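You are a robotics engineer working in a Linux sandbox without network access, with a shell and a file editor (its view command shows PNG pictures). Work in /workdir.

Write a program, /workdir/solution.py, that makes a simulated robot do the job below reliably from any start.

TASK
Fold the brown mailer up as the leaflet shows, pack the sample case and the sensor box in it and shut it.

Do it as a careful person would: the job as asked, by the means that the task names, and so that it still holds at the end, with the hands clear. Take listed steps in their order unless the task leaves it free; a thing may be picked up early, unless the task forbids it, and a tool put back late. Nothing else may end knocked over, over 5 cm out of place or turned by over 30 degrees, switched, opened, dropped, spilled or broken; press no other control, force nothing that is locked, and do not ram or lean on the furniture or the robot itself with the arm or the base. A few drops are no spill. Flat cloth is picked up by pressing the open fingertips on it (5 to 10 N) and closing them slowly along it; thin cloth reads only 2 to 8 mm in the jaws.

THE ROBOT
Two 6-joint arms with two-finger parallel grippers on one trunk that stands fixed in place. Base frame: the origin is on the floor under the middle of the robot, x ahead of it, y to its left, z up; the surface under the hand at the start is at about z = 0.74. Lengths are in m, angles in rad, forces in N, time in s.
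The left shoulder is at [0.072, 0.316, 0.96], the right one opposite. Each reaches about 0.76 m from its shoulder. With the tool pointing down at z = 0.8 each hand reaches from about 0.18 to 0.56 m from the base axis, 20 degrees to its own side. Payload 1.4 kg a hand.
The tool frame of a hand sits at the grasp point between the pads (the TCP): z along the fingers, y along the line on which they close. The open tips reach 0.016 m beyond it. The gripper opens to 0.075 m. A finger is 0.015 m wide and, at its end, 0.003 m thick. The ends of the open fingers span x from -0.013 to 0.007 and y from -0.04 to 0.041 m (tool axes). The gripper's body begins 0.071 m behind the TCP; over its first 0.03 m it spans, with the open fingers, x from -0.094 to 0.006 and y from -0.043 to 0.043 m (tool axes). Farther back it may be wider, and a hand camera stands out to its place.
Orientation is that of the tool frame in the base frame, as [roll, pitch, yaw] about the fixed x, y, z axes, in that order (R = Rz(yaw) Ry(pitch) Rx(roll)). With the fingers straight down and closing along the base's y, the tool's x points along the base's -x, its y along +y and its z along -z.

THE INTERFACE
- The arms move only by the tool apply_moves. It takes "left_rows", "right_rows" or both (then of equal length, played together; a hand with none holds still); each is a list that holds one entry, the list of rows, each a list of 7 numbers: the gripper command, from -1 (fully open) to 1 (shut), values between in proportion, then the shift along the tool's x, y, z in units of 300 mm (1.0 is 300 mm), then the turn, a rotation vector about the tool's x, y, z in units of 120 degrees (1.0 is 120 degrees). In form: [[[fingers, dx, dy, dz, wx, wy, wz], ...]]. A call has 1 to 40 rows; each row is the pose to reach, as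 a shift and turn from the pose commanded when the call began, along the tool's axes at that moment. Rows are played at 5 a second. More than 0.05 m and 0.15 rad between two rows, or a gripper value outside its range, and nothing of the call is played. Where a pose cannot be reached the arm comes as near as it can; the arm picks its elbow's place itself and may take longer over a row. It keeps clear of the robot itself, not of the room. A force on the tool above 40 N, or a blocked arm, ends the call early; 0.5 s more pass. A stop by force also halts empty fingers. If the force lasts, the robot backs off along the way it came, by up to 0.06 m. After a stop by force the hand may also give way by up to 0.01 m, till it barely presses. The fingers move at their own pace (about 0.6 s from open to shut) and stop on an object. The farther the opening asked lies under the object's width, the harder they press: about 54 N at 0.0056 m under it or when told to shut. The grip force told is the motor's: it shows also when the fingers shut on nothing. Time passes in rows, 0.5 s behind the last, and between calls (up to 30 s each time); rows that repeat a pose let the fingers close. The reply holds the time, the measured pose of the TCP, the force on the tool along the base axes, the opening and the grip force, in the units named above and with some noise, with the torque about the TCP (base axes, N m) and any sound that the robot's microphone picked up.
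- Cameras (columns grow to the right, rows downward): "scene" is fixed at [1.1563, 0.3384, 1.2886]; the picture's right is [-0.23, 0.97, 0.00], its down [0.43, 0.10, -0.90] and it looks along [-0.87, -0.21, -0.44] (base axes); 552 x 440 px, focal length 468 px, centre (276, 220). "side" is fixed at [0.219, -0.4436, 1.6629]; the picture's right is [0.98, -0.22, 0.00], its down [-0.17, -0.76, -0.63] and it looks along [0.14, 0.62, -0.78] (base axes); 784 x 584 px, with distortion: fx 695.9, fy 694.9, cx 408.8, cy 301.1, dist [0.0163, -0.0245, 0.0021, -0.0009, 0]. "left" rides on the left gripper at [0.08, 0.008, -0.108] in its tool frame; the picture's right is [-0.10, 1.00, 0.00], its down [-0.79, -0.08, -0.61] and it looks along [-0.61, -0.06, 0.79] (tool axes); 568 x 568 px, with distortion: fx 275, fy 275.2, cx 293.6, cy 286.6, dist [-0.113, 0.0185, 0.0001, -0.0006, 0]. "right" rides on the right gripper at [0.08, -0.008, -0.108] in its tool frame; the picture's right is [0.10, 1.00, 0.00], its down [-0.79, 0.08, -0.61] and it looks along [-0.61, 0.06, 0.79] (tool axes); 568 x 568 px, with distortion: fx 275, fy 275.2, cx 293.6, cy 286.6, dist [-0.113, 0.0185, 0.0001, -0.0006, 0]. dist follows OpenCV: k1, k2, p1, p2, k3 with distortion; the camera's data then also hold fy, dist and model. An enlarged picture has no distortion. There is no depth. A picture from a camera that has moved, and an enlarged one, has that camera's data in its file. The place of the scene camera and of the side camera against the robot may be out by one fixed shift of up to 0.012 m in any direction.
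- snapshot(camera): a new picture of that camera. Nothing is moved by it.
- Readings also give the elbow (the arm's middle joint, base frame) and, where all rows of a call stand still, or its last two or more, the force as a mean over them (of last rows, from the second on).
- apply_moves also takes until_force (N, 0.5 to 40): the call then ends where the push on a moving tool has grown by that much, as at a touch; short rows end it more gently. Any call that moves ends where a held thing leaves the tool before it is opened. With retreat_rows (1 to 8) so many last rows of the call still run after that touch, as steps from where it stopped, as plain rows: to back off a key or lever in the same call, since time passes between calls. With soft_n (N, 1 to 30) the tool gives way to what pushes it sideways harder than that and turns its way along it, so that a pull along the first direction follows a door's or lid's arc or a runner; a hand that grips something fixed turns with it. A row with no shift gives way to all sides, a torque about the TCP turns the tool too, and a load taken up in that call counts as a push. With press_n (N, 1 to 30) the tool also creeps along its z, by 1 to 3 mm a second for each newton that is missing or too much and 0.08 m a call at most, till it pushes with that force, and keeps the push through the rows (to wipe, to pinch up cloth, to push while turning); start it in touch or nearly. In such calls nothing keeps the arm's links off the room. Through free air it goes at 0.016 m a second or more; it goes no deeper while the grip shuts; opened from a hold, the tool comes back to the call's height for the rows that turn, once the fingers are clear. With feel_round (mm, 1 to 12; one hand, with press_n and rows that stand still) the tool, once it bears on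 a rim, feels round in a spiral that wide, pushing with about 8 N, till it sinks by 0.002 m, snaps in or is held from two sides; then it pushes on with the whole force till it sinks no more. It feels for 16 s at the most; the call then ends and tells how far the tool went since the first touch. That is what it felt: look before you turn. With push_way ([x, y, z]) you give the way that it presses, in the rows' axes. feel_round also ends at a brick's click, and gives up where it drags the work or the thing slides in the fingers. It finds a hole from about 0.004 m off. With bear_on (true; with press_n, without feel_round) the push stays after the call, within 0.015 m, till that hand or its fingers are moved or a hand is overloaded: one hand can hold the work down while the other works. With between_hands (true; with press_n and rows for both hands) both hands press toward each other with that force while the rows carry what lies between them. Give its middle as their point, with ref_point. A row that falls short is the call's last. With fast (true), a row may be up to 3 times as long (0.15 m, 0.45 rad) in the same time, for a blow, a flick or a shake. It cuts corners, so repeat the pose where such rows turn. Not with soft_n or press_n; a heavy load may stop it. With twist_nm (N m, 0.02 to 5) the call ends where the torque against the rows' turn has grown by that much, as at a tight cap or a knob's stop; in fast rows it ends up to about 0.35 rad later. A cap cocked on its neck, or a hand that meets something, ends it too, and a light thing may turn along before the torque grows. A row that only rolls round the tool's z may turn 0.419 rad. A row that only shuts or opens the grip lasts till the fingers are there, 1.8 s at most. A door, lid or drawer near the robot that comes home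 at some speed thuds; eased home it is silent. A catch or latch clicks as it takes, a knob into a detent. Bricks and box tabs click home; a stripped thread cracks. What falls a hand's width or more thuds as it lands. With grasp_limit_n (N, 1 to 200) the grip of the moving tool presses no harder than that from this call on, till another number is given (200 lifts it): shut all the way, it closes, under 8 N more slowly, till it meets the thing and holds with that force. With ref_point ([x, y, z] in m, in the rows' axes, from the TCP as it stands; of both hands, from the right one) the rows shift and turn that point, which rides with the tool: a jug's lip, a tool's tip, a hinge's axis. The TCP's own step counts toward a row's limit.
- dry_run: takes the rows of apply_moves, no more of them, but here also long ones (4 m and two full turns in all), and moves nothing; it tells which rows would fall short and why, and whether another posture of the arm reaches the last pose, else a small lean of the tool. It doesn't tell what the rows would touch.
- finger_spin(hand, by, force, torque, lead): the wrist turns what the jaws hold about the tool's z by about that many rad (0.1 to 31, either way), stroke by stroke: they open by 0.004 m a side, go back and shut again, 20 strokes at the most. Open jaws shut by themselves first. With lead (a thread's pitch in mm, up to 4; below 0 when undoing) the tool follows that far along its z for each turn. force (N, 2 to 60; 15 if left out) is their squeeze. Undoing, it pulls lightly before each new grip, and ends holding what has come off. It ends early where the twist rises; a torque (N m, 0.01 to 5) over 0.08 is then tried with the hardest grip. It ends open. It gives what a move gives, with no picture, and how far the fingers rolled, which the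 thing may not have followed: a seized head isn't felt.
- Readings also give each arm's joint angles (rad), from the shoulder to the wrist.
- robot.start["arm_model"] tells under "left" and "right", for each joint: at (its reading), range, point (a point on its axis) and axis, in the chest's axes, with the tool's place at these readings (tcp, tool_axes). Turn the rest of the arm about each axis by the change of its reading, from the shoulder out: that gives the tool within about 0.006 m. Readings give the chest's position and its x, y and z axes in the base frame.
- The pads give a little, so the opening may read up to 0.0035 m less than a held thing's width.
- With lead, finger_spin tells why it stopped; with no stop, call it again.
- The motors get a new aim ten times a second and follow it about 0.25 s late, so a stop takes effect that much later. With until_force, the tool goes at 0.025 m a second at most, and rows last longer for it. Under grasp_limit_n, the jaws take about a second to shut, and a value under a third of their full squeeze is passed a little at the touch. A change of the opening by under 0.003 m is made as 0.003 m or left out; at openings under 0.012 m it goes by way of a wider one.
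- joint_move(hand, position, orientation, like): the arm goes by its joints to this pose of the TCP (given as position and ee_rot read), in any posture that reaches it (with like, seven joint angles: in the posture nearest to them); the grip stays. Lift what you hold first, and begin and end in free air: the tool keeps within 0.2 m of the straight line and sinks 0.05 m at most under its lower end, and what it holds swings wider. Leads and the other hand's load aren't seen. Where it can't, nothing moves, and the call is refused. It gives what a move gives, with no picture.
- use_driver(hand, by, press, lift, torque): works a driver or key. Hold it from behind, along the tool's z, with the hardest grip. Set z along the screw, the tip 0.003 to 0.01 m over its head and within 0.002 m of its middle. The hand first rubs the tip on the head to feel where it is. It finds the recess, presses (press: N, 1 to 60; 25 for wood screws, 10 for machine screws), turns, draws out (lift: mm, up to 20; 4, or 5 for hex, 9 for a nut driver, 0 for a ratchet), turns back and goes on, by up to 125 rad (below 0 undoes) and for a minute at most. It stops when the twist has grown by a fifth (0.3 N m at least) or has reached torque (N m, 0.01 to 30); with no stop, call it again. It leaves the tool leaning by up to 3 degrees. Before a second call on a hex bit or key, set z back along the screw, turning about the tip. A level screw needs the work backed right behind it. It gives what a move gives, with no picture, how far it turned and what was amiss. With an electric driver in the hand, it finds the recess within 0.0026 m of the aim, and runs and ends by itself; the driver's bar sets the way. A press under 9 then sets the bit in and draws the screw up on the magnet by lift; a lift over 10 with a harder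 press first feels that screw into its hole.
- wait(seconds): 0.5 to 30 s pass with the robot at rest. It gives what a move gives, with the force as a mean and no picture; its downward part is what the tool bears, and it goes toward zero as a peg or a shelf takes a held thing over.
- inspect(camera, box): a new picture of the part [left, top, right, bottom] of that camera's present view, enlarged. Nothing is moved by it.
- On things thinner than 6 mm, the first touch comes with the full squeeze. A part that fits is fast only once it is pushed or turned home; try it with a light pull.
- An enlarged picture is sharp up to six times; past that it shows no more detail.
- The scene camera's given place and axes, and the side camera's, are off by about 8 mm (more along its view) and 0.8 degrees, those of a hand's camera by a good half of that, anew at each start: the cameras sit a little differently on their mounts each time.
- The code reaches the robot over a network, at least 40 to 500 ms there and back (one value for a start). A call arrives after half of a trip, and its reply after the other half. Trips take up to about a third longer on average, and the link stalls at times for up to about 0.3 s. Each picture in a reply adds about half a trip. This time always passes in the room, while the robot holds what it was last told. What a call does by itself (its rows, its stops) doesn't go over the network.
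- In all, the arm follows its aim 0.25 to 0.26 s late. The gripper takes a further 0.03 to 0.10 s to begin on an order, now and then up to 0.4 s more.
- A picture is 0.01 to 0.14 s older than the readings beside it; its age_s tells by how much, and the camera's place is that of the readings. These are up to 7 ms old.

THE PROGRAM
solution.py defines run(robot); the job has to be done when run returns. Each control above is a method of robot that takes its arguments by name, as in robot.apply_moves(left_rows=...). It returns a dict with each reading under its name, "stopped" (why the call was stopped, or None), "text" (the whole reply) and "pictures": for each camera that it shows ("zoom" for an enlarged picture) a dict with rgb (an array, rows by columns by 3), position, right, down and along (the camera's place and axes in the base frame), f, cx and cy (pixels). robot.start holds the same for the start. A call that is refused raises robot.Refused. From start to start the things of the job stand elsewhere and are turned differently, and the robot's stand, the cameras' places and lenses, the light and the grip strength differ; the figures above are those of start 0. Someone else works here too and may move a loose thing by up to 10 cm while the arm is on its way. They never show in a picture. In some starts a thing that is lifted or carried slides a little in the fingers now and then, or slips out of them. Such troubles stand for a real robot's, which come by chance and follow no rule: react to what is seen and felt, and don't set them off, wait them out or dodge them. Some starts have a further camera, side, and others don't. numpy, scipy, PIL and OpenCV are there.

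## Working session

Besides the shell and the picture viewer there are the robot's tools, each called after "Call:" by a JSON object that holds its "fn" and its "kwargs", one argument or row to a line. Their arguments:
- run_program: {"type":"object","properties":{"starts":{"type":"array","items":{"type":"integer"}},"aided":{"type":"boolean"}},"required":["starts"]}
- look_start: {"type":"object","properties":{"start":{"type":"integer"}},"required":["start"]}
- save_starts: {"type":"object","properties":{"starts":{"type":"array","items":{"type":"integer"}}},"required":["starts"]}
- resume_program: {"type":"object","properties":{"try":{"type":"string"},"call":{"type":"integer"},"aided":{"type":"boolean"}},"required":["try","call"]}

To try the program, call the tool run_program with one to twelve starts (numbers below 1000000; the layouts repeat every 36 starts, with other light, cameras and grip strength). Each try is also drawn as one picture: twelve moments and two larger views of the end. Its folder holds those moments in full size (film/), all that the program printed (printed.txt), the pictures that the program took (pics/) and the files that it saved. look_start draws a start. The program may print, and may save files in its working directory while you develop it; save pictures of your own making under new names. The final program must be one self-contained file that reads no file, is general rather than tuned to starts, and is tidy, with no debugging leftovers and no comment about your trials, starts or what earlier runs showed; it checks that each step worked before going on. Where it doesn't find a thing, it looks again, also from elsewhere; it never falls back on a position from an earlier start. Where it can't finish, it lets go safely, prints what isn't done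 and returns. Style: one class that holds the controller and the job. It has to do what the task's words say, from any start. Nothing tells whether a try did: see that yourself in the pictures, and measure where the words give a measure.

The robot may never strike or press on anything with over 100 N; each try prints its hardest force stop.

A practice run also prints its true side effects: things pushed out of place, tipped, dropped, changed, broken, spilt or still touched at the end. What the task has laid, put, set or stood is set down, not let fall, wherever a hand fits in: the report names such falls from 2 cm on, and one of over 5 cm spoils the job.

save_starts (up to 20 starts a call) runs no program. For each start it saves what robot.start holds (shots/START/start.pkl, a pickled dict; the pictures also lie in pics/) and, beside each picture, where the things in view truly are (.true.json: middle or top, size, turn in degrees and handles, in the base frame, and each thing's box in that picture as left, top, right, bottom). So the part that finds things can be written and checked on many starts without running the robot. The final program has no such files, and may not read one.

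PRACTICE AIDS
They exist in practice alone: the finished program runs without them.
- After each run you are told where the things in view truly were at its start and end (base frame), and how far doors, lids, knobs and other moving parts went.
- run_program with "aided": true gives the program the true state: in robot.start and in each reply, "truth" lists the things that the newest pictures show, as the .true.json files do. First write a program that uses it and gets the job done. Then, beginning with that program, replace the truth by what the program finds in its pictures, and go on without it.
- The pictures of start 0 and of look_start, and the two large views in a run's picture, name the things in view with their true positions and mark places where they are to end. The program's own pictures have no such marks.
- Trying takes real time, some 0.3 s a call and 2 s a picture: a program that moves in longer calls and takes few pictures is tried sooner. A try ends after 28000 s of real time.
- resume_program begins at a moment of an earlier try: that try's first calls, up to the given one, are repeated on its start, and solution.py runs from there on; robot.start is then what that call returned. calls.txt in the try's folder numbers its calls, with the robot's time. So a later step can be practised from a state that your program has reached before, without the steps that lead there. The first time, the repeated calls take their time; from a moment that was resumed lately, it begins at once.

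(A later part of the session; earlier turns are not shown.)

View /workdir/tmp/a.png

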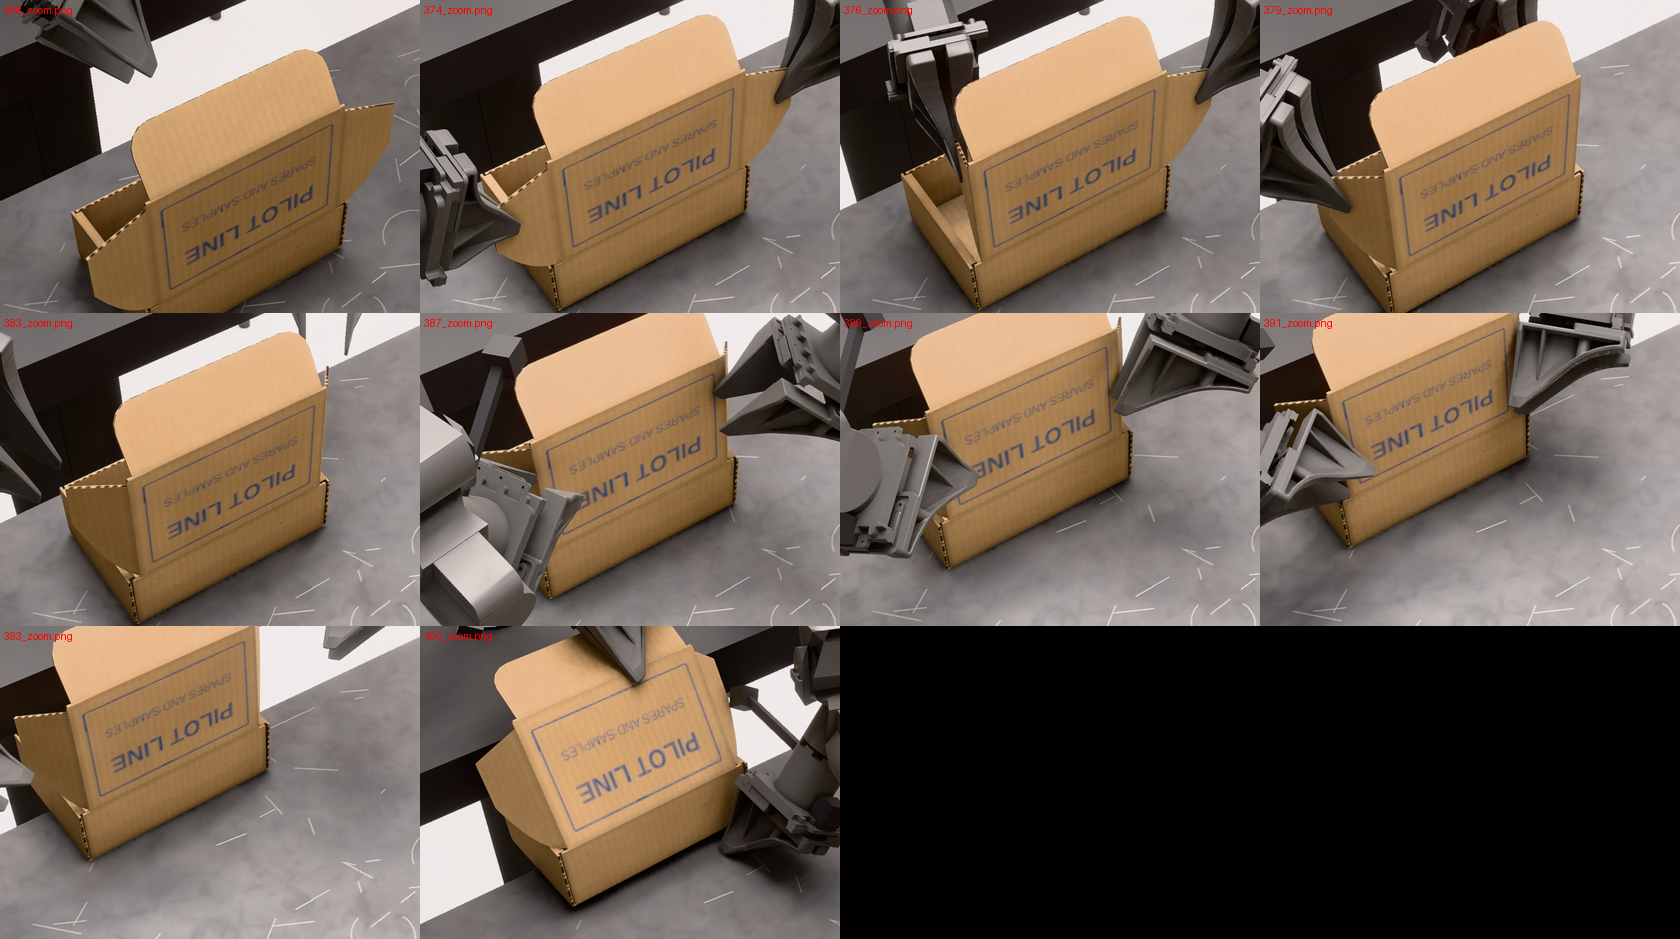

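```bash
cd /workdir; wc -l dev/*.py; cat dev/lib2.py
```

```text
   19 dev/col0.py
   22 dev/e1.py
   35 dev/e2.py
   16 dev/e3.py
   16 dev/e4.py
   15 dev/e5.py
   22 dev/fake.py
   35 dev/flat0.py
   31 dev/kin0.py
   47 dev/lib0.py
   88 dev/lib1.py
  101 dev/lib2.py
  204 dev/st.py
  229 dev/st_old.py
   12 dev/util.py
  892 total
def _panels():
    P={'base':(None,[0,0],[0,1],[(-108.3,-66.5),(108.3,-66.5),(108.3,66.5),(-108.3,66.5)]),
       'fw':('base',[0,-66.5],[0,-1],[(-105,-130),(105,-130),(105,-66.5),(-105,-66.5)]),
       'bw':('base',[0,66.5],[0,1],[(-105,66.5),(105,66.5),(105,131.4),(-105,131.4)]),
       'lid':('bw',[0,131.4],[0,1],[(-97,131.4),(97,131.4),(97,261.3),(-97,261.3)]),
       'flap':('lid',[0,261.3],[0,1],[(-92.3,261.3),(92.3,261.3),(92.3,305),(78,319.5),(-78,319.5),(-92.3,305)])}
    ear=[(105,69),(163,69.5),(167,73.5),(167,112),(141.5,126),(105,127.5)]
    for n,s in(('r',1),('l',-1)):
        m=lambda poly,t=1:[(x*s,y*t) for x,y in poly][::s*t]
        P[n+'fe']=('fw',[105*s,0],[s,0],m(ear,-1)); P[n+'be']=('bw',[105*s,0],[s,0],m(ear))
        P[n+'ow']=('base',[108.3*s,0],[s,0],m([(108.3,-67.3),(173.2,-67.3),(173.2,67.3),(108.3,67.3)]))
        P[n+'wt']=(n+'ow',[173.2*s,0],[s,0],m([(173.2,-63.3),(180,-63.3),(180,63.3),(173.2,63.3)]))
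        P[n+'iw']=(n+'wt',[180*s,0],[s,0],m([(180,-63.3),(242,-60.3),(242,60.3),(180,63.3)]))
        P[n+'lw']=('lid',[97*s,0],[s,0],m([(97,133),(108,135),(117,139.5),(135,160),(152.5,188),(152.5,234.5),(97,253.5)]))
    return P
PANELS=_panels()
def place(name,ang):
    par,o,u,_=PANELS[name]
    if par is None: return np.eye(3),np.zeros(3)
    R,t=place(par,ang); o=np.r_[o,1.5]; r=rv(np.radians(ang.get(name,0))*np.cross(np.r_[u,0],[0,0,1]))
    return R@r,t+R@(o-r@o)
def on(name,ang,p): R,t=place(name,ang); return R@np.array(p,float)+t
def hand_points(gap):
    pts=[]
    for z in list(np.arange(16,-52,-4.))+[-52,-65]:
        x0=np.interp(-z,[-16,28,44,52],[-6,-47,-70,-96]); t=np.interp(-z,[-16,12,52],[2.5,7.5,25])
        for x in np.linspace(x0,6,max(3,int((6-x0)/12)+2)): pts+=[[x,s*(gap/2+d),z] for s in(1,-1) for d in(0,t)]
    pts+=[[x,y,z] for x in np.linspace(-97,5,8) for y in np.linspace(-43,43,7) for z in(-65,-88)]
    pts+=[[-44+28.5*np.cos(a),28.5*np.sin(a),z] for a in np.arange(0,6.28,0.52) for z in np.arange(-95,-200,-15)]
    pts+=[[x,0,-124] for x in range(0,70,10)]+[[84+x,y,-123+z] for x in(-16,16) for y in(-18,18) for z in(-16,16)]
    return np.array(pts)
def gaps(P,ang,rad=0):
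    out={'table':(P[:,2]-rad).min()}
    for n,(_,_,_,poly) in PANELS.items():
        R,t=place(n,ang); q=(P-t)@R; a=np.array(poly,float); e=np.roll(a,-1,0)-a; nn=np.c_[e[:,1],-e[:,0]]/np.linalg.norm(e,axis=1)[:,None]
        d=np.c_[(q[:,:2]@nn.T-(a*nn).sum(1)).max(1),abs(q[:,2]-1.5)-1.5]; out[n]=(np.linalg.norm(np.maximum(d,0),axis=1)+np.minimum(d.max(1),0)-rad).min()
    return out
def allgaps(b,h,w,ang):
    P=hand_points(37.5*(1-w[2]))/1e3@w[1].T+w[0]; S=spheres(h,ik(h,*w[:2]),0)[10:20]
    return gaps((np.vstack([P,S[:,:3]])-b.cb)@b.Rb*1e3,ang,np.r_[np.zeros(len(P)),S[:,3]*1e3])
HAND={1:'right',-1:'left'}; LET={1:'r',-1:'l'}; UP=np.array([0,0,1.])
def lean(x,ox=0,oy=0):
    """tool axes for fingers leaning toward +x by ox and +y by oy degrees"""
    return frame(-np.array([np.tan(np.radians(ox)),np.tan(np.radians(oy)),1]),x)
class Bot3(Bot2):
    def sync(s,r=None):
        for t in (r or s.r).get('truth',[]):
            if t['name']=='brown mailer': s.cb=np.r_[t['centre'][:2],0.74]; s.Rb=Rz(np.radians(t['yaw'])); s.tilt=t['tilt']
            elif 'now' in t:
                n=t['name'].replace('brown mailer ',''); n={'lid':'lid'}.get(n) or ('flap' if 'flap' in n else ''.join(w[0] for w in n.split())); s.ang[n]=t['now']
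    def state(s): return f"box {(s.cb[:2]*1e3).round()} {np.degrees(np.arctan2(s.Rb[1,0],s.Rb[0,0])):.1f}"+(f' tilt {s.tilt}' if s.tilt else '')+' '+' '.join(f'{n}={a:.0f}' for n,a in s.ang.items() if abs(a)>0.5 and abs(a-s.told.get(n,0))>1.5 or abs(a-s.told.get(n,0))>3)
    def rep(s,h=None,tag=''):
        s.sync(); txt=''
        if h:
            p,R=s.true(h); pd,Rd=s.des[h]; txt=f"{h[0]} err {(s.Rb.T@(p-pd)*1e3).round().astype(int)} F {s.force(h).round(1)}"+(f" gap {s.r[h+'_finger_gap']*1e3:.1f}" if 0.0005<s.r[h+'_finger_gap']<0.074 else '')
        st=s.state(); box,rest=st.split(' ',1)[0],st
        box=st[:st.index(']')+7]; s.say(s.n,tag,txt,st[len(box):] if box==s.told.get('box') else st); s.told=dict(s.ang,box=box)
    def P(s,at,R,gap,pt=(0,0,16)):
        Rw=s.Rb@R; return (s.cb+s.Rb@np.array(at,float)/1e3-Rw@np.array(pt,float)/1e3,Rw,1-2*gap/75)
    def rel(s,h,d,gap=None):
        p,R=s.des[h]; return (p+s.Rb@np.array(d,float)/1e3,R,s.grip[h] if gap is None else 1-2*gap/75)
    def go(s,h,way,F=None,**k):
        if s.check:
            for w in s.path0(h,way):
                g=allgaps(s,h,w,s.ang); bad={n:round(d) for n,d in g.items() if d<2 and n not in s.check}
                if bad: s.say('TOUCH',s.n+1,bad); break
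        return s.mv(**{h:way},F={} if F is None else {h:s.Rb@np.array(F,float)},**k)
    def force(s,h):
        q=joints(s.r,h); p,R,ps,ax=fk(h,q,True); J=np.cross(ax,p+0.012*R[:,2]-ps); tau=KP*(ik(h,*s.cmd[h])-q-0.7*s.dir[h]*FRICTION); w=1/(KP*FRICTION)
        return s.Rb.T@np.linalg.lstsq(np.r_[J*w[:,None],np.eye(3)/30],np.r_[tau*w,0,0,0],rcond=None)[0]
    def err(s,h,pt=(0,0,16)):
        p,R=s.true(h); pd,Rd=s.des[h]; return s.Rb.T@(p-pd+(R-Rd)@np.array(pt)/1e3)*1e3
    def stiff(s,h):
        p,R,ps,ax=fk(h,s.q[h],True); J=np.cross(ax,p-ps); return s.Rb.T@np.linalg.inv(J.T@(J/KP[:,None]))@s.Rb/1e3
    def fix(s,h,mask=(1,1,1),tol=1.5,n=4,fmax=15):
        for i in range(n):
            e=s.err(h)*mask
            if np.linalg.norm(e)<tol or FAKE: break
            F=s.Rb.T@s.F[h]-(s.stiff(h)@e)*mask; F*=min(1,fmax/np.linalg.norm(F)); s.go(h,[(None,)],F=F,hold=2)
    def touch(s,h,up=0.5):
        s.go(h,[s.rel(h,[0,0,-7])],step=0.002,hold=0); e=s.err(h); s.say('touch at',e[2]-7)
        s.go(h,[s.rel(h,[0,0,(7 if FAKE else e[2])+up])],hold=1); return 0 if FAKE else e[2]-7
    def path0(s,h,way):
        keep=s.cmd[h]; s.cmd[h]=s.des[h]; P=s.path(h,way,0.008,0.1,0); s.cmd[h]=keep; return P
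    def see(s,centre=None,w=130,tag=''):
        c=s.side; P=s.cb+s.Rb@(np.array([0,0,.03]) if centre is None else np.array(centre)/1e3)
        q=np.array([c['right'],c['down'],c['along']])@(P-c['position']); u=np.array([c['cx'],c['cy']])+c['f']*q[:2]/q[2]
        s.n+=1; s.r['truth']=s.robot.inspect(camera='side',box=[int(u[0]-w),int(u[1]-w*0.75),int(u[0]+w),int(u[1]+w*0.75)]).get('truth',[]); s.rep(None,'see '+tag)
    def scene(s,centre=None,w=70,tag=''):
        c=s.scn; P=s.cb+s.Rb@(np.array([0,0,.03]) if centre is None else np.array(centre)/1e3)
        q=np.array([c['right'],c['down'],c['along']])@(P-c['position']); u=np.array([c['cx'],c['cy']])+c['f']*q[:2]/q[2]
        s.n+=1; s.r['truth']=s.robot.inspect(camera='scene',box=[int(u[0]-w),int(u[1]-w*0.75),int(u[0]+w),int(u[1]+w*0.75)]).get('truth',[]); s.rep(None,'scene '+tag)
    def cam(s,h,tag=''): s.snap(h); s.rep(None,'cam '+tag)
def run(robot):
    b=Bot3(robot,pickle.load(open('/workdir/tmp/calb14.pkl','rb'))); b.check=()
    if FROM: b.restore('/workdir/runs/'+FROM+'.pkl')
    else:
        b.side,b.scn=({k:v for k,v in robot.start['pictures'][c].items() if k!='rgb'} for c in('side','scene'))
        b.cb=np.array([0.366,0.078,0.74]); b.Rb=Rz(np.radians(-94.05)); b.ang={}; b.told={}; b.tilt=0
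    if type(robot).__name__=='Fake': robot.fake(b)
    for st in STAGES: b.say('==',st); eval(st); b.save(''.join(c for c in st.replace('(b','',1) if c.isalnum() or c=='-'))
```

```bash
cd /workdir; cat dev/st.py
```

```text
FAKE=False
NAT=[0,-1,0]
def hold(b,s,xy,x=NAT,F=20,ox=0,oy=0,z=120):
    h=HAND[s]; R=lean(x,ox,oy); xy=list(xy)
    b.go(h,[b.P(xy+[z],R,0),b.P(xy+[20],R,0)],F=[0,0,0],step=0.03); b.go(h,[b.P(xy+[4],R,0)],step=0.006,hold=0)
    b.go(h,[(None,)],F=[0,0,-F],hold=3)
def free(b,s,z=110):
    h=HAND[s]; b.go(h,[(None,)],F=[0,0,0],hold=3); b.go(h,[b.rel(h,[0,0,z])],step=0.03)
def park(b,s): b.go(HAND[s],[(np.array([0.33,-0.33*s,0.92]),b.Rb@lean(NAT))],step=0.04)
def item(b,h,p,yaw,q,yaw2):
    def W(p,yaw,z,gap):
        x=Rz(np.radians(yaw))@[1,0,0]; x=x*np.sign(x@([0.06,0.3*SIDE[h],0]-np.r_[p,0])); R=frame(-UP,x); return (np.r_[p,0.74+z/1e3]-0.016*R[:,2],R,1-2*gap/75)
    b.go(h,[W(p,yaw,100,75),W(p,yaw,30,75)],step=0.04); b.go(h,[W(p,yaw,6,75)],step=0.008); b.go(h,[W(p,yaw,6,0)],hold=6,kw=dict(grasp_limit_n=12)); b.rep(h,'grasp')
    b.go(h,[W(p,yaw,60,0),W(q,yaw2,60,0),W(q,yaw2,20,0)],step=0.02); b.go(h,[W(q,yaw2,5,0)],step=0.005); b.go(h,[W(q,yaw2,5,75)],hold=3,kw=dict(grasp_limit_n=200)); b.go(h,[W(q,yaw2,150,75)],step=0.04)
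def clear(b): item(b,'right',[0.458,-0.275],-55,[0.36,-0.44],0); item(b,'left',[0.484,0.337],-36,[0.40,0.45],0)
def drag(b,X=0.39,Y=0.0):
    R={h:lean(NAT,-8*SIDE[h],-12) for h in SIDE}; pts={'left':[-78,0],'right':[78,0]}
    b.mv(**{h:[b.P(p+[120],R[h],0),b.P(p+[20],R[h],0)] for h,p in pts.items()},step=0.03)
    b.mv(**{h:[b.P(p+[4],R[h],0)] for h,p in pts.items()},step=0.006)
    b.mv(**{h:[(None,)] for h in pts},F={h:[0,0,-3] for h in pts},hold=3); b.see()
    for i in range(3):
        D=Rz(-np.pi/2)@b.Rb.T; c=np.array([X,Y,0.74])
        b.mv(**{h:[(c+D@(b.des[h][0]-b.cb),D@b.des[h][1])] for h in pts},step=0.008); b.rep()
        if FAKE: b.cb=c; b.Rb=Rz(-np.pi/2)
    b.mv(**{h:[b.rel(h,[0,0,100])] for h in pts},F={h:[0,0,0] for h in pts}); b.see()
def arcpose(b,O,u,x,gap,side=0):
    O=np.array(O,float); u=np.array(u,float); sy=np.sign(frame(-UP,x)[:,1]@u)
    def P(a,r,t,dz=0,gap=gap):
        a,t=np.radians([a,t]); return b.P(O+r*(np.cos(a)*u+np.sin(a)*UP)+dz*UP,frame(-np.cos(t)*UP-np.sin(t)*u-side*np.array(x),x),gap,(0,sy*gap/2,16))
    return P
def pry(b,s,O,u,x,r,A=35,f=6,t=5):
    h=HAND[s]; P=arcpose(b,O,u,x,75); u=np.array(u,float)
    b.go(h,[P(0,r+12,t,100),P(0,r+12,t,15)],step=0.03); b.go(h,[P(0,r+9,t,-1),P(0,r,t,-1)],step=0.003,hold=0)
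    b.go(h,[(None,)],F=-f*u-2*UP,hold=3); b.snap(h); a=np.radians(A)
    b.go(h,[P(a,r,t) for a in np.linspace(0,A,4)[1:]],step=0.008,F=-f*(np.cos(a/2)*u+np.sin(a/2)*UP)); b.rep(h,'pried')
    b.go(h,[P(A,r+25,t)],F=[0,0,0]); b.rep(h,'rel'); return P
def sweep(b,s,P,r0,r,A):
    h=HAND[s]; b.go(h,[P(15,r0+25,25),P(0,r0+15,25,6)]+[P(a,r,25,3) for a in range(0,A+1,15)],step=0.008); b.rep(h,'swept')
    b.go(h,[P(a,r,25,3) for a in range(A,59,-15)]+[P(50,r0+15,25),P(55,r0+35,15,10)],step=0.015); b.rep(h,'rel')
def ear(b,s,t):
    P=pry(b,s,[105*s,92*t,0],[s,0,0],NAT,62); sweep(b,s,P,62,48,135)
    if FAKE: b.ang[LET[s]+('be' if t>0 else 'fe')]=65
def ears(b,s):
    park(b,s); hold(b,-s,[-45*s,20],NAT,28,ox=-20*s); ear(b,s,1); ear(b,s,-1); free(b,-s); park(b,s)
def earpose(b,s,t,l0,d=35,r=35,e=90):
    w='bw' if t>0 else 'fw'; n=LET[s]+w[0]+'e'; a0=b.ang.get(w,0)
    def P(a,gap,up=0,dz=0):
        R=lean(NAT,0,l0-t*(a-a0)); return b.P(on(n,{w:a,n:e},[s*(105+d),t*(66.5+r),1.5])-R[:,2]*up+dz*UP,R,gap)
    return P
def flappose(b,s,y=0,depth=32):
    n=LET[s]
    def P(o,k,gap,up=0):
        R0,t=place(n+'iw',{n+'ow':o,n+'wt':k,n+'iw':k}); R=frame(R0@[-s,0.3*o/110,0],NAT); return b.P(R0@[s*(242-depth+up),y,1.5]+t,R,gap)
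    return P
def flap(b,s,A=112):
    h,g=HAND[s],HAND[-s]; E=earpose(b,s,-1,0,e=80); P=flappose(b,s); c=(b.cb,b.Rb); park(b,s)
    b.go(g,[E(0,60,90),E(0,60)],step=0.025); b.go(g,[E(0,0)],hold=4); b.rep(g,'pinch')
    p=P(15,15,75); out=lambda d,z:(p[0]+b.Rb@[s*d/1e3,0,z/1e3],p[1],p[2])
    b.go(h,[out(45,60),out(45,0)],step=0.03); b.go(g,[E(0,0,0,28)],step=0.006); b.go(h,[p],step=0.008); b.snap(h); b.rep(h,'in'); b.cb,b.Rb=c
    b.go(h,[P(15,15,0)],hold=4); b.rep(h,'pinch'); b.cb,b.Rb=c
    b.go(g,[E(0,0,0,3)],step=0.006); b.go(g,[E(0,60,0,3)],hold=3); b.go(g,[E(0,60,80)],step=0.025); b.rep(h,'alone')
    hold(b,-s,[-45*s,0],NAT,20,ox=-27*s,z=110); b.see([100*s,0,30]); P=flappose(b,s)
    b.go(h,[P(45,2,0)],step=0.008); b.rep(h); b.go(h,[P(o,2,0) for o in np.linspace(45,A,6)],step=0.012); b.rep(h,'top')
    b.go(h,[P(o,2,0) for o in np.linspace(A,60,5)],step=0.015); b.go(h,[P(60,2,50)],hold=3); b.go(h,[P(60,2,50,55)],step=0.02); b.see([100*s,0,30]); free(b,-s)
    if FAKE: b.ang[LET[s]+'ow']=55
def ep(b,s,t,a0,l0,d=38,r=35):
    w='bw' if t>0 else 'fw'; n=LET[s]+w[0]+'e'
    R0,_=place(n,{w:a0,n:90}); T=R0.T@lean(NAT,0,l0)
    def P(a,e,gap=0,up=0):
        R,tt=place(n,{w:a,n:e}); return b.P(R@[s*(105+d),t*(66.5+r),1.5]+tt-(R@T)[:,2]*up,R@T,gap)
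    return P,w,n
def crank(b,s,t,l0,A,e0=80,e1=90,keep=False,F=5,**k):
    h=HAND[s]; w='bw' if t>0 else 'fw'; a0=b.ang.get(w,0); P,w,n=ep(b,s,t,a0,l0,**k); p=P(a0,e0,50,25)
    b.go(h,[over(b,h,p,0.08),over(b,h,p,0.03),p],step=0.025); b.go(h,[P(a0,e0,50)],step=0.012); b.go(h,[P(a0,e0)],hold=4); b.snap(h); b.rep(h,'pinch'); b.cb,b.Rb=c=b.cb,b.Rb
    path=[(a0+(A-a0)*k,e0+(e1-e0)*k) for k in np.linspace(0,1,9)[1:]]
    b.go(h,[P(*v) for v in path],step=0.006,F=[0,0,-F]); b.snap(h); b.rep(h,'top'); b.cb,b.Rb=c
    if FAKE: b.ang[w]=A if keep else 0.55*A-5
    if keep: return P
    a1=0.55*A-3; b.go(h,[P(a,e1) for a in np.linspace(A,a1,4)[1:]],step=0.01); b.go(h,[P(a1,e1,50)],hold=3,F=[0,0,0]); b.go(h,[P(a1,e1,50,45),over(b,h,P(a1,e1,50,45))],step=0.02); b.see(w=150)
def walls(b): park(b,-1); crank(b,1,-1,-8,42,90,90); crank(b,1,1,-1,63)
def frontup(b):
    h='right'; park(b,1); hold(b,-1,[-55,25],NAT,25,ox=-24); a0=b.ang['fw']
    P=arcpose(b,[72,-66.5,0],[0,-1,0],[1,0,0],75,0.27)
    b.go(h,[P(0,72,10,110),P(0,72,25,20),P(0,70,25,6)],step=0.025); b.go(h,[P(0,55,25,6),P(10,50,25,4)],step=0.006); b.snap(h); b.rep(h,'in')
    b.go(h,[P(a,42,25,2) for a in range(25,66,10)],step=0.006,F=[0,2,1]); b.rep(h,'swept')
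    def Q(a,gap,off=0,up=0):
        R,t=place('fw',{'fw':a}); return b.P(R@[72,-66.5-40-up,1.5+off]+t,frame(R@[-0.27,1,0],[1,0,0]),gap)
    b.go(h,[Q(65,g,g/2-1.5) for g in(60,45,30,15)]+[Q(65,0)],step=0.004,hold=3); b.rep(h,'pinch')
    b.go(h,[Q(a,0) for a in(75,85,93)],step=0.006,F=[0,0,-8]); b.rep(h,'up'); free(b,-1); b.see(w=150)
    if FAKE: b.ang.update(fw=92,lfe=88,rfe=88)
def dpose(b,roll,up=0,gap=72,tilt=30,yaw=0,dy=0,s=-1):
    R=rv([np.radians(roll),0,0])@Rz(np.radians(yaw))@lean([-s,0,0],s*tilt,0); sy=-np.sign(R[1,1])
    return b.P([s*107,-gap/2-2+dy,60+up],R,gap,(-28,sy*(gap/2+2),-11))
def reup(b):
    h='right'; p,R=b.des[h]; O=b.cb+b.Rb@[0,-0.0665,0]; D=rv(b.Rb@[-np.radians(4),0,0]); b.go(h,[(O+D@(p-O),D@R)],F=[0,0,-10],hold=3); b.cam(h); b.rep(h)
def dfirst(b):
    h='left'; b.go(h,[b.rel(h,[-60,0,30]),dpose(b,14,90),dpose(b,14,20)],step=0.025); b.fix(h,(1,1,0)); b.snap(h); b.rep(h,'over')
    b.go(h,[dpose(b,14,0)],step=0.004); b.go(h,[(None,)],F=[0,0,-12],hold=3); b.rep(h,'press')
    h='right'; b.go(h,[b.rel(h,[0,0,0],50)],F=[0,0,0],hold=3); b.go(h,[b.rel(h,[25,0,70])],step=0.02); b.see([-60,0,40],110); b.cam('left')
def dsecond(b):
    P=crank(b,1,1,11,91,75,92,keep=True,d=30,r=43); h='left'; b.cam(h)
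    b.go(h,[dpose(b,0)],turn=0.04,F=[0,0,-24],hold=3); b.snap(h); b.rep(h,'both')
    h='right'; b.go(h,[P(91,92,24)],hold=4,F=[0,0,0]); b.go(h,[b.rel(h,[0,-5,50]),b.P([125,-10,150],lean(NAT,10,-20),24)],step=0.015); b.cam(h); b.cam('left'); b.rep('left',str(b.ang))
def rollpose(b,s,y=-12,ly=0.36):
    n=LET[s]; sy=np.sign(frame(-UP,NAT)[0,1])*s
    def T(x,z,t,gap):
        t=np.radians(t); return b.P([s*x,y,z],frame([-s*np.sin(t),ly,-np.cos(t)],NAT),gap,(0,-sy*gap/2,16))
    def P(o,k,t,gap,rho=42,off=1):
        x,_,z=on(n+'iw',{n+'ow':o,n+'wt':k,n+'iw':k},[s*(180+rho),0,-off]); return T(s*x,z,t,gap)
    return T,P
def roll(b,s):
    h=HAND[s]; T,P=rollpose(b,s); o=b.ang[LET[s]+'ow']; b.check=[LET[s]+n for n in('iw','wt','ow','fe','be')]
    b.go(h,[T(215,190,20,45),T(225,90,42,45)],step=0.03); b.go(h,[P(o,7,42,45,off=8)],step=0.015)
    b.go(h,[P(65,10,32,45),P(80,14,24,45),P(91,20,18,45)],step=0.008); b.snap(h); b.rep(h,'upright')
    b.go(h,[P(91,k,15,48) for k in(28,36,45)],step=0.008,F=[-s,0,-2]); b.snap(h); b.rep(h,'level')
    b.go(h,[T(66,52,10,46),T(68,34,5,44)],step=0.006,F=[0,0,-3]); b.snap(h); b.rep(h,'down')
    b.go(h,[T(112-g,34,0,g) for g in(38,32,26,20,16)],step=0.003,F=[0,0,-1]); b.snap(h); b.rep(h,'near'); b.check=()
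def latch(b,s):
    h=HAND[s]; T,P=rollpose(b,s); A=lambda:' '.join(f'{b.ang[LET[s]+n]:.1f}' for n in('ow','wt','iw'))
    def look(t): b.snap(h); b.rep(h,t); b.say(A(),b.r[h+'_finger_force'])
    b.go(h,[T(101,27,0,14)],hold=2,step=0.004); b.go(h,[T(105,27,0,9.5)],hold=6); look('9.5')
    b.go(h,[T(105,27,0,0)],hold=5); look('0')
    b.go(h,[(None,)],hold=6,kw=dict(grasp_limit_n=5)); b.go(h,[(None,)],F=[0,0,-14],hold=6); look('push')
    b.go(h,[T(101,24,0,17)],hold=3,F=[0,0,0],kw=dict(grasp_limit_n=200)); look('test')
def unroll(b,s):
    h=HAND[s]; T,P=rollpose(b,s); b.go(h,[T(90,24,0,30)],hold=2); b.go(h,[T(90,100,0,30)]); b.cam(h)
def seat(b,s,F=22):
    h=HAND[s]; b.go(h,[dpose(b,0,60,s=s,gap=64),dpose(b,0,20,s=s,gap=64)],step=0.025); b.go(h,[dpose(b,0,6,s=s,gap=64)],step=0.005); b.go(h,[(None,)],F=[0,0,-F],hold=4); b.cam(h); b.rep(h,'seat')
def letgo(b,s):
    h=HAND[s]; b.go(h,[(None,)],F=[0,0,0],hold=3); b.go(h,[b.rel(h,[0,-10,50]),b.rel(h,[40*s,-20,100])]); b.cam(h)
def over(b,h,p,dz=0.05):
    for a in range(0,60,4):
        u=unit((p[0]-[0.06,0.3*SIDE[h],0])*[1,1,0]); q=(p[0]+[0,0,dz]-u*a/1000,rv(np.radians(a)*np.cross(u,UP))@p[1],p[2])
        if margin(ik(h,*q[:2]))>0.1: return q
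def carry(b,h,X,Y=0,yaw=-90,F=8):
    for i in range(2):
        D=Rz(np.radians(yaw))@b.Rb.T; c=np.array([X,Y,0.74])
        b.go(h,[(c+D@(b.des[h][0]-b.cb),D@b.des[h][1])],step=0.008,turn=0.04,F=[0,0,-2]); b.snap(h); b.rep(h,'carried')
        if FAKE: b.cb=c; b.Rb=Rz(np.radians(yaw))
    b.go(h,[(None,)],F=[0,0,-F],hold=2); b.rep(h)
def cinch(b):
    h='left'; b.go(h,[b.rel(h,[0,0,-1],g) for g in(48,48,44,44)],hold=2); b.cam(h); b.cam('right'); b.rep(h,str(b.ang))
def pinchpose(b,n,ang,p,beta,flip,gap=0,up=0):
    R,t=place(n,ang); c,s=np.cos(np.radians(beta)),np.sin(np.radians(beta)); z=R@[c,s,0]
    return b.P(R@[p[0],p[1],1.5]+t-up*z,frame(z,flip*R@[-s,c,0]),gap)
TRAY=dict(fw=90,bw=90,lfe=90,lbe=90,rfe=90,rbe=90,low=90,lwt=90,liw=90,row=90,rwt=90,riw=90)
def pack(b,s,p,yaw,w,front,th):
    h=HAND[s]
    def W(z,gap):
        x=Rz(np.radians(yaw))@[1,0,0]; x=x*np.sign(x@([0.06,0.3*SIDE[h],0]-np.r_[p,0])); R=frame(-UP,x); return (np.r_[p,0.74+z/1e3]-0.016*R[:,2],R,1-2*gap/75)
    b.go(h,[W(100,75),W(30,75)],step=0.04); b.go(h,[W(6,75)],step=0.008); b.go(h,[W(6,0)],hold=6,kw=dict(grasp_limit_n=12)); b.rep(h,'grasp')
    R=lean([s,0,0],0,-th); sy=np.sign(R[1,1]); D=lambda z,gap,dy=0:b.P([8*s,front+dy,z],R,gap,(0,-sy*w/2,22))
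    b.check=('base',); b.go(h,[W(130,0),D(125,0,-25),D(80,0,-5),D(25,0)],step=0.02); b.fix(h,(1,1,0)); b.go(h,[D(4,0)],step=0.004,F=[0,0,-1]); b.snap(h); b.rep(h,'down')
    b.go(h,[D(4,w+7)],hold=4,F=[0,0,0],kw=dict(grasp_limit_n=200)); b.go(h,[D(50,w+7,-8),D(110,w+7,-25)],step=0.01); b.cam(h); b.check=()
def nudge(b,s,y0,y1):
    h=HAND[s]; R=lean([s,0,0],0,-18); D=lambda y,z:b.P([8*s,y,z],R,0); b.check=('base',)
    b.go(h,[D(y0-10,90),D(y0+5,50),D(y0+12,11)],hold=2,step=0.012); b.go(h,[D(y1+7,11)],step=0.004); b.rep(h,'nudged'); b.go(h,[D(y1+12,40),D(y1-10,130)]); b.cam(h); b.check=()
def packall(b):
    letgo(b,1); letgo(b,-1); park(b,1); pack(b,-1,[0.397,0.453],1,56,-27,11); nudge(b,-1,29,2); park(b,-1); pack(b,1,[0.356,-0.441],1,45,16,20); park(b,1)
def flapcrease(b,A=80):
    h='right'; P=lambda f,gap=0,up=0:pinchpose(b,'flap',dict(TRAY,flap=f),(25,261+36),232,1,gap,up); b.check=('flap',)
    b.go(h,[P(0,50,60)],step=0.03); b.go(h,[P(0,50)],step=0.012); b.go(h,[P(0)],hold=4); b.snap(h); b.rep(h,'pinch')
    b.go(h,[P(f) for f in np.linspace(0,A,9)[1:]],step=0.008); b.see([0,30,150]); b.rep(h,'top')
    b.go(h,[P(f) for f in np.linspace(A,42,4)[1:]],step=0.01); b.go(h,[P(42,50)],hold=3); b.go(h,[P(42,50,50)]); b.see([0,30,150]); b.check=()
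    if FAKE: b.ang['flap']=40
def both(b,f,**k):
    ways={HAND[s]:f(s) for s in(1,-1)}
    if b.check:
        for h,way in ways.items():
            for w in b.path0(h,way):
                bad={n:round(d) for n,d in allgaps(b,h,w,b.ang).items() if d<2 and n not in b.check}
                if bad: b.say('TOUCH',h,b.n+1,bad); break
    b.mv(**ways,**k)
def wingcrease(b,A=105):
    P=lambda s,f,gap=0,up=0:pinchpose(b,LET[s]+'lw',dict(TRAY,rlw=f,llw=f),(s*130,131+80),270-s*70,s,gap,up); b.check=('rlw','llw')
    both(b,lambda s:[P(s,0,50,55)],step=0.03); both(b,lambda s:[P(s,0,50)],step=0.012); both(b,lambda s:[P(s,0)],hold=4); b.rep('left'); b.rep('right')
    c=b.cb,b.Rb=np.array([0.35,0,0.74]),Rz(-np.pi/2); both(b,lambda s:[P(s,0)],step=0.008,hold=2); b.see([0,30,120]); b.cb,b.Rb=c
    for s in(1,-1):
        h=HAND[s]; b.go(h,[P(s,f) for f in np.linspace(0,A,10)[1:]],step=0.008); b.see([0,30,120]); b.rep(h); b.cb,b.Rb=c; b.go(h,[P(s,f) for f in np.linspace(A,50,5)[1:]],step=0.012)
    both(b,lambda s:[P(s,52,36)],hold=3); both(b,lambda s:[P(s,52,36,45)]); b.see([0,30,120]); b.check=()
    if FAKE: b.ang.update(rlw=53,llw=53)
def cornerpose(b,s,psi,phi,out=0,u=88,w=36,gap=44,gam=50):
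    R,t=place('lid',dict(bw=90,lid=phi)); p,g=np.radians([psi,gam]); d=np.array([-0.89*s,0,0.46]); U=np.array([0,1.,0])
    T=frame(R@(np.cos(g)*d-np.sin(g)*U),R@(np.cos(g)*U+np.sin(g)*d)); sy=np.sign(T[:,1]@R[:,2])
    return b.P(R@([s*(97+w*np.cos(p)+1.5),131.4+u,1.5+w*np.sin(p)]-out*d)+t,T,gap,(6,sy*(gap/2+1),16))
def lower(b,A=62):
    b.check=('rlw','llw','lid'); c=b.cb,b.Rb
    def C(s,*a,**k): b.cb,b.Rb=c; return cornerpose(b,s,*a,**k)
    both(b,lambda s:[b.P([s*215,-20,190],lean(Rz(-s*0.9)@NAT,s*40,-10),44),C(s,50,0,40)],step=0.03); both(b,lambda s:[C(s,p,0,u=97) for p in(50,65,80,92,100)],step=0.006,F={'left':b.Rb@[2,0,0],'right':b.Rb@[-2,0,0]}); b.see([0,30,120]); b.rep('left'); b.rep('right')
    b.check=(); both(b,lambda s:[C(s,98,p,u=97-p/3) for p in(10,20,30)],step=0.006); b.see([0,30,120]); b.rep('left'); b.rep('right')
    both(b,lambda s:[C(s,94,p,u=88+(p-30)/4) for p in(40,50,A)],step=0.006); b.see([0,30,120]); b.rep('left'); b.rep('right')
    both(b,lambda s:[C(s,90,50,8,u=96),b.rel(HAND[s],[s*70,10,60])],F={h:[0,0,0] for h in SIDE}); b.see([0,30,120])
    if FAKE: b.ang.update(rlw=90,llw=90,lid=40)
def tuckpose(b,al,phi,th,off=0,r=36,x=-25):
    return b.P(on('flap',dict(bw=90,lid=phi,flap=al),[x,261.3+r,-off-1.5]),lean([1,0,0],20,-th),0)
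def tuck(b):
    h='left'; R=lean(NAT,-38,0); b.check=('table',); b.go(h,[b.P([-170,100,120],R,0),b.P([-110,92,60],R,0),b.P([-55,88,15],R,0)]); b.go(h,[b.P([-55,75,3],R,0)],step=0.004); b.go(h,[(None,)],F=[0,0,-8],hold=3); b.rep(h,'stop')
    h='right'; a0,p0=b.ang['flap'],b.ang['lid']; T=lambda *a,**k:tuckpose(b,*a,**k); b.check=('flap',)
    b.go(h,[T(a0,p0,10,50),T(a0,p0,10,12)]); b.check=()
    b.go(h,[T(a0+(114-a0)*k,p0+(54-p0)*min(1,2*k),10+25*k) for k in np.linspace(0,1,8)],step=0.006,F=[0,3,-1]); b.see([0,0,80]); b.rep(h,'bent')
    b.go(h,[T(114,p,35) for p in(60,66,71)],step=0.005); b.see([0,0,80]); b.rep(h,'in')
    R=lean([1,0,0],20,-10); b.go(h,[b.rel(h,[0,-22,8]),b.P([0,-70,135],R,0),b.P([0,-48,125],R,0)],F=[0,0,0]); b.see([0,0,80])
    b.go(h,[b.P([0,-45,105],R,0),b.P([0,-52,68],R,0)],step=0.006,F=[0,0,-4]); b.go(h,[(None,)],F=[0,0,-12],hold=4); b.rep(h,'pressed')
    free(b,1); free(b,-1); b.see([0,0,60]); b.cam('right')
```

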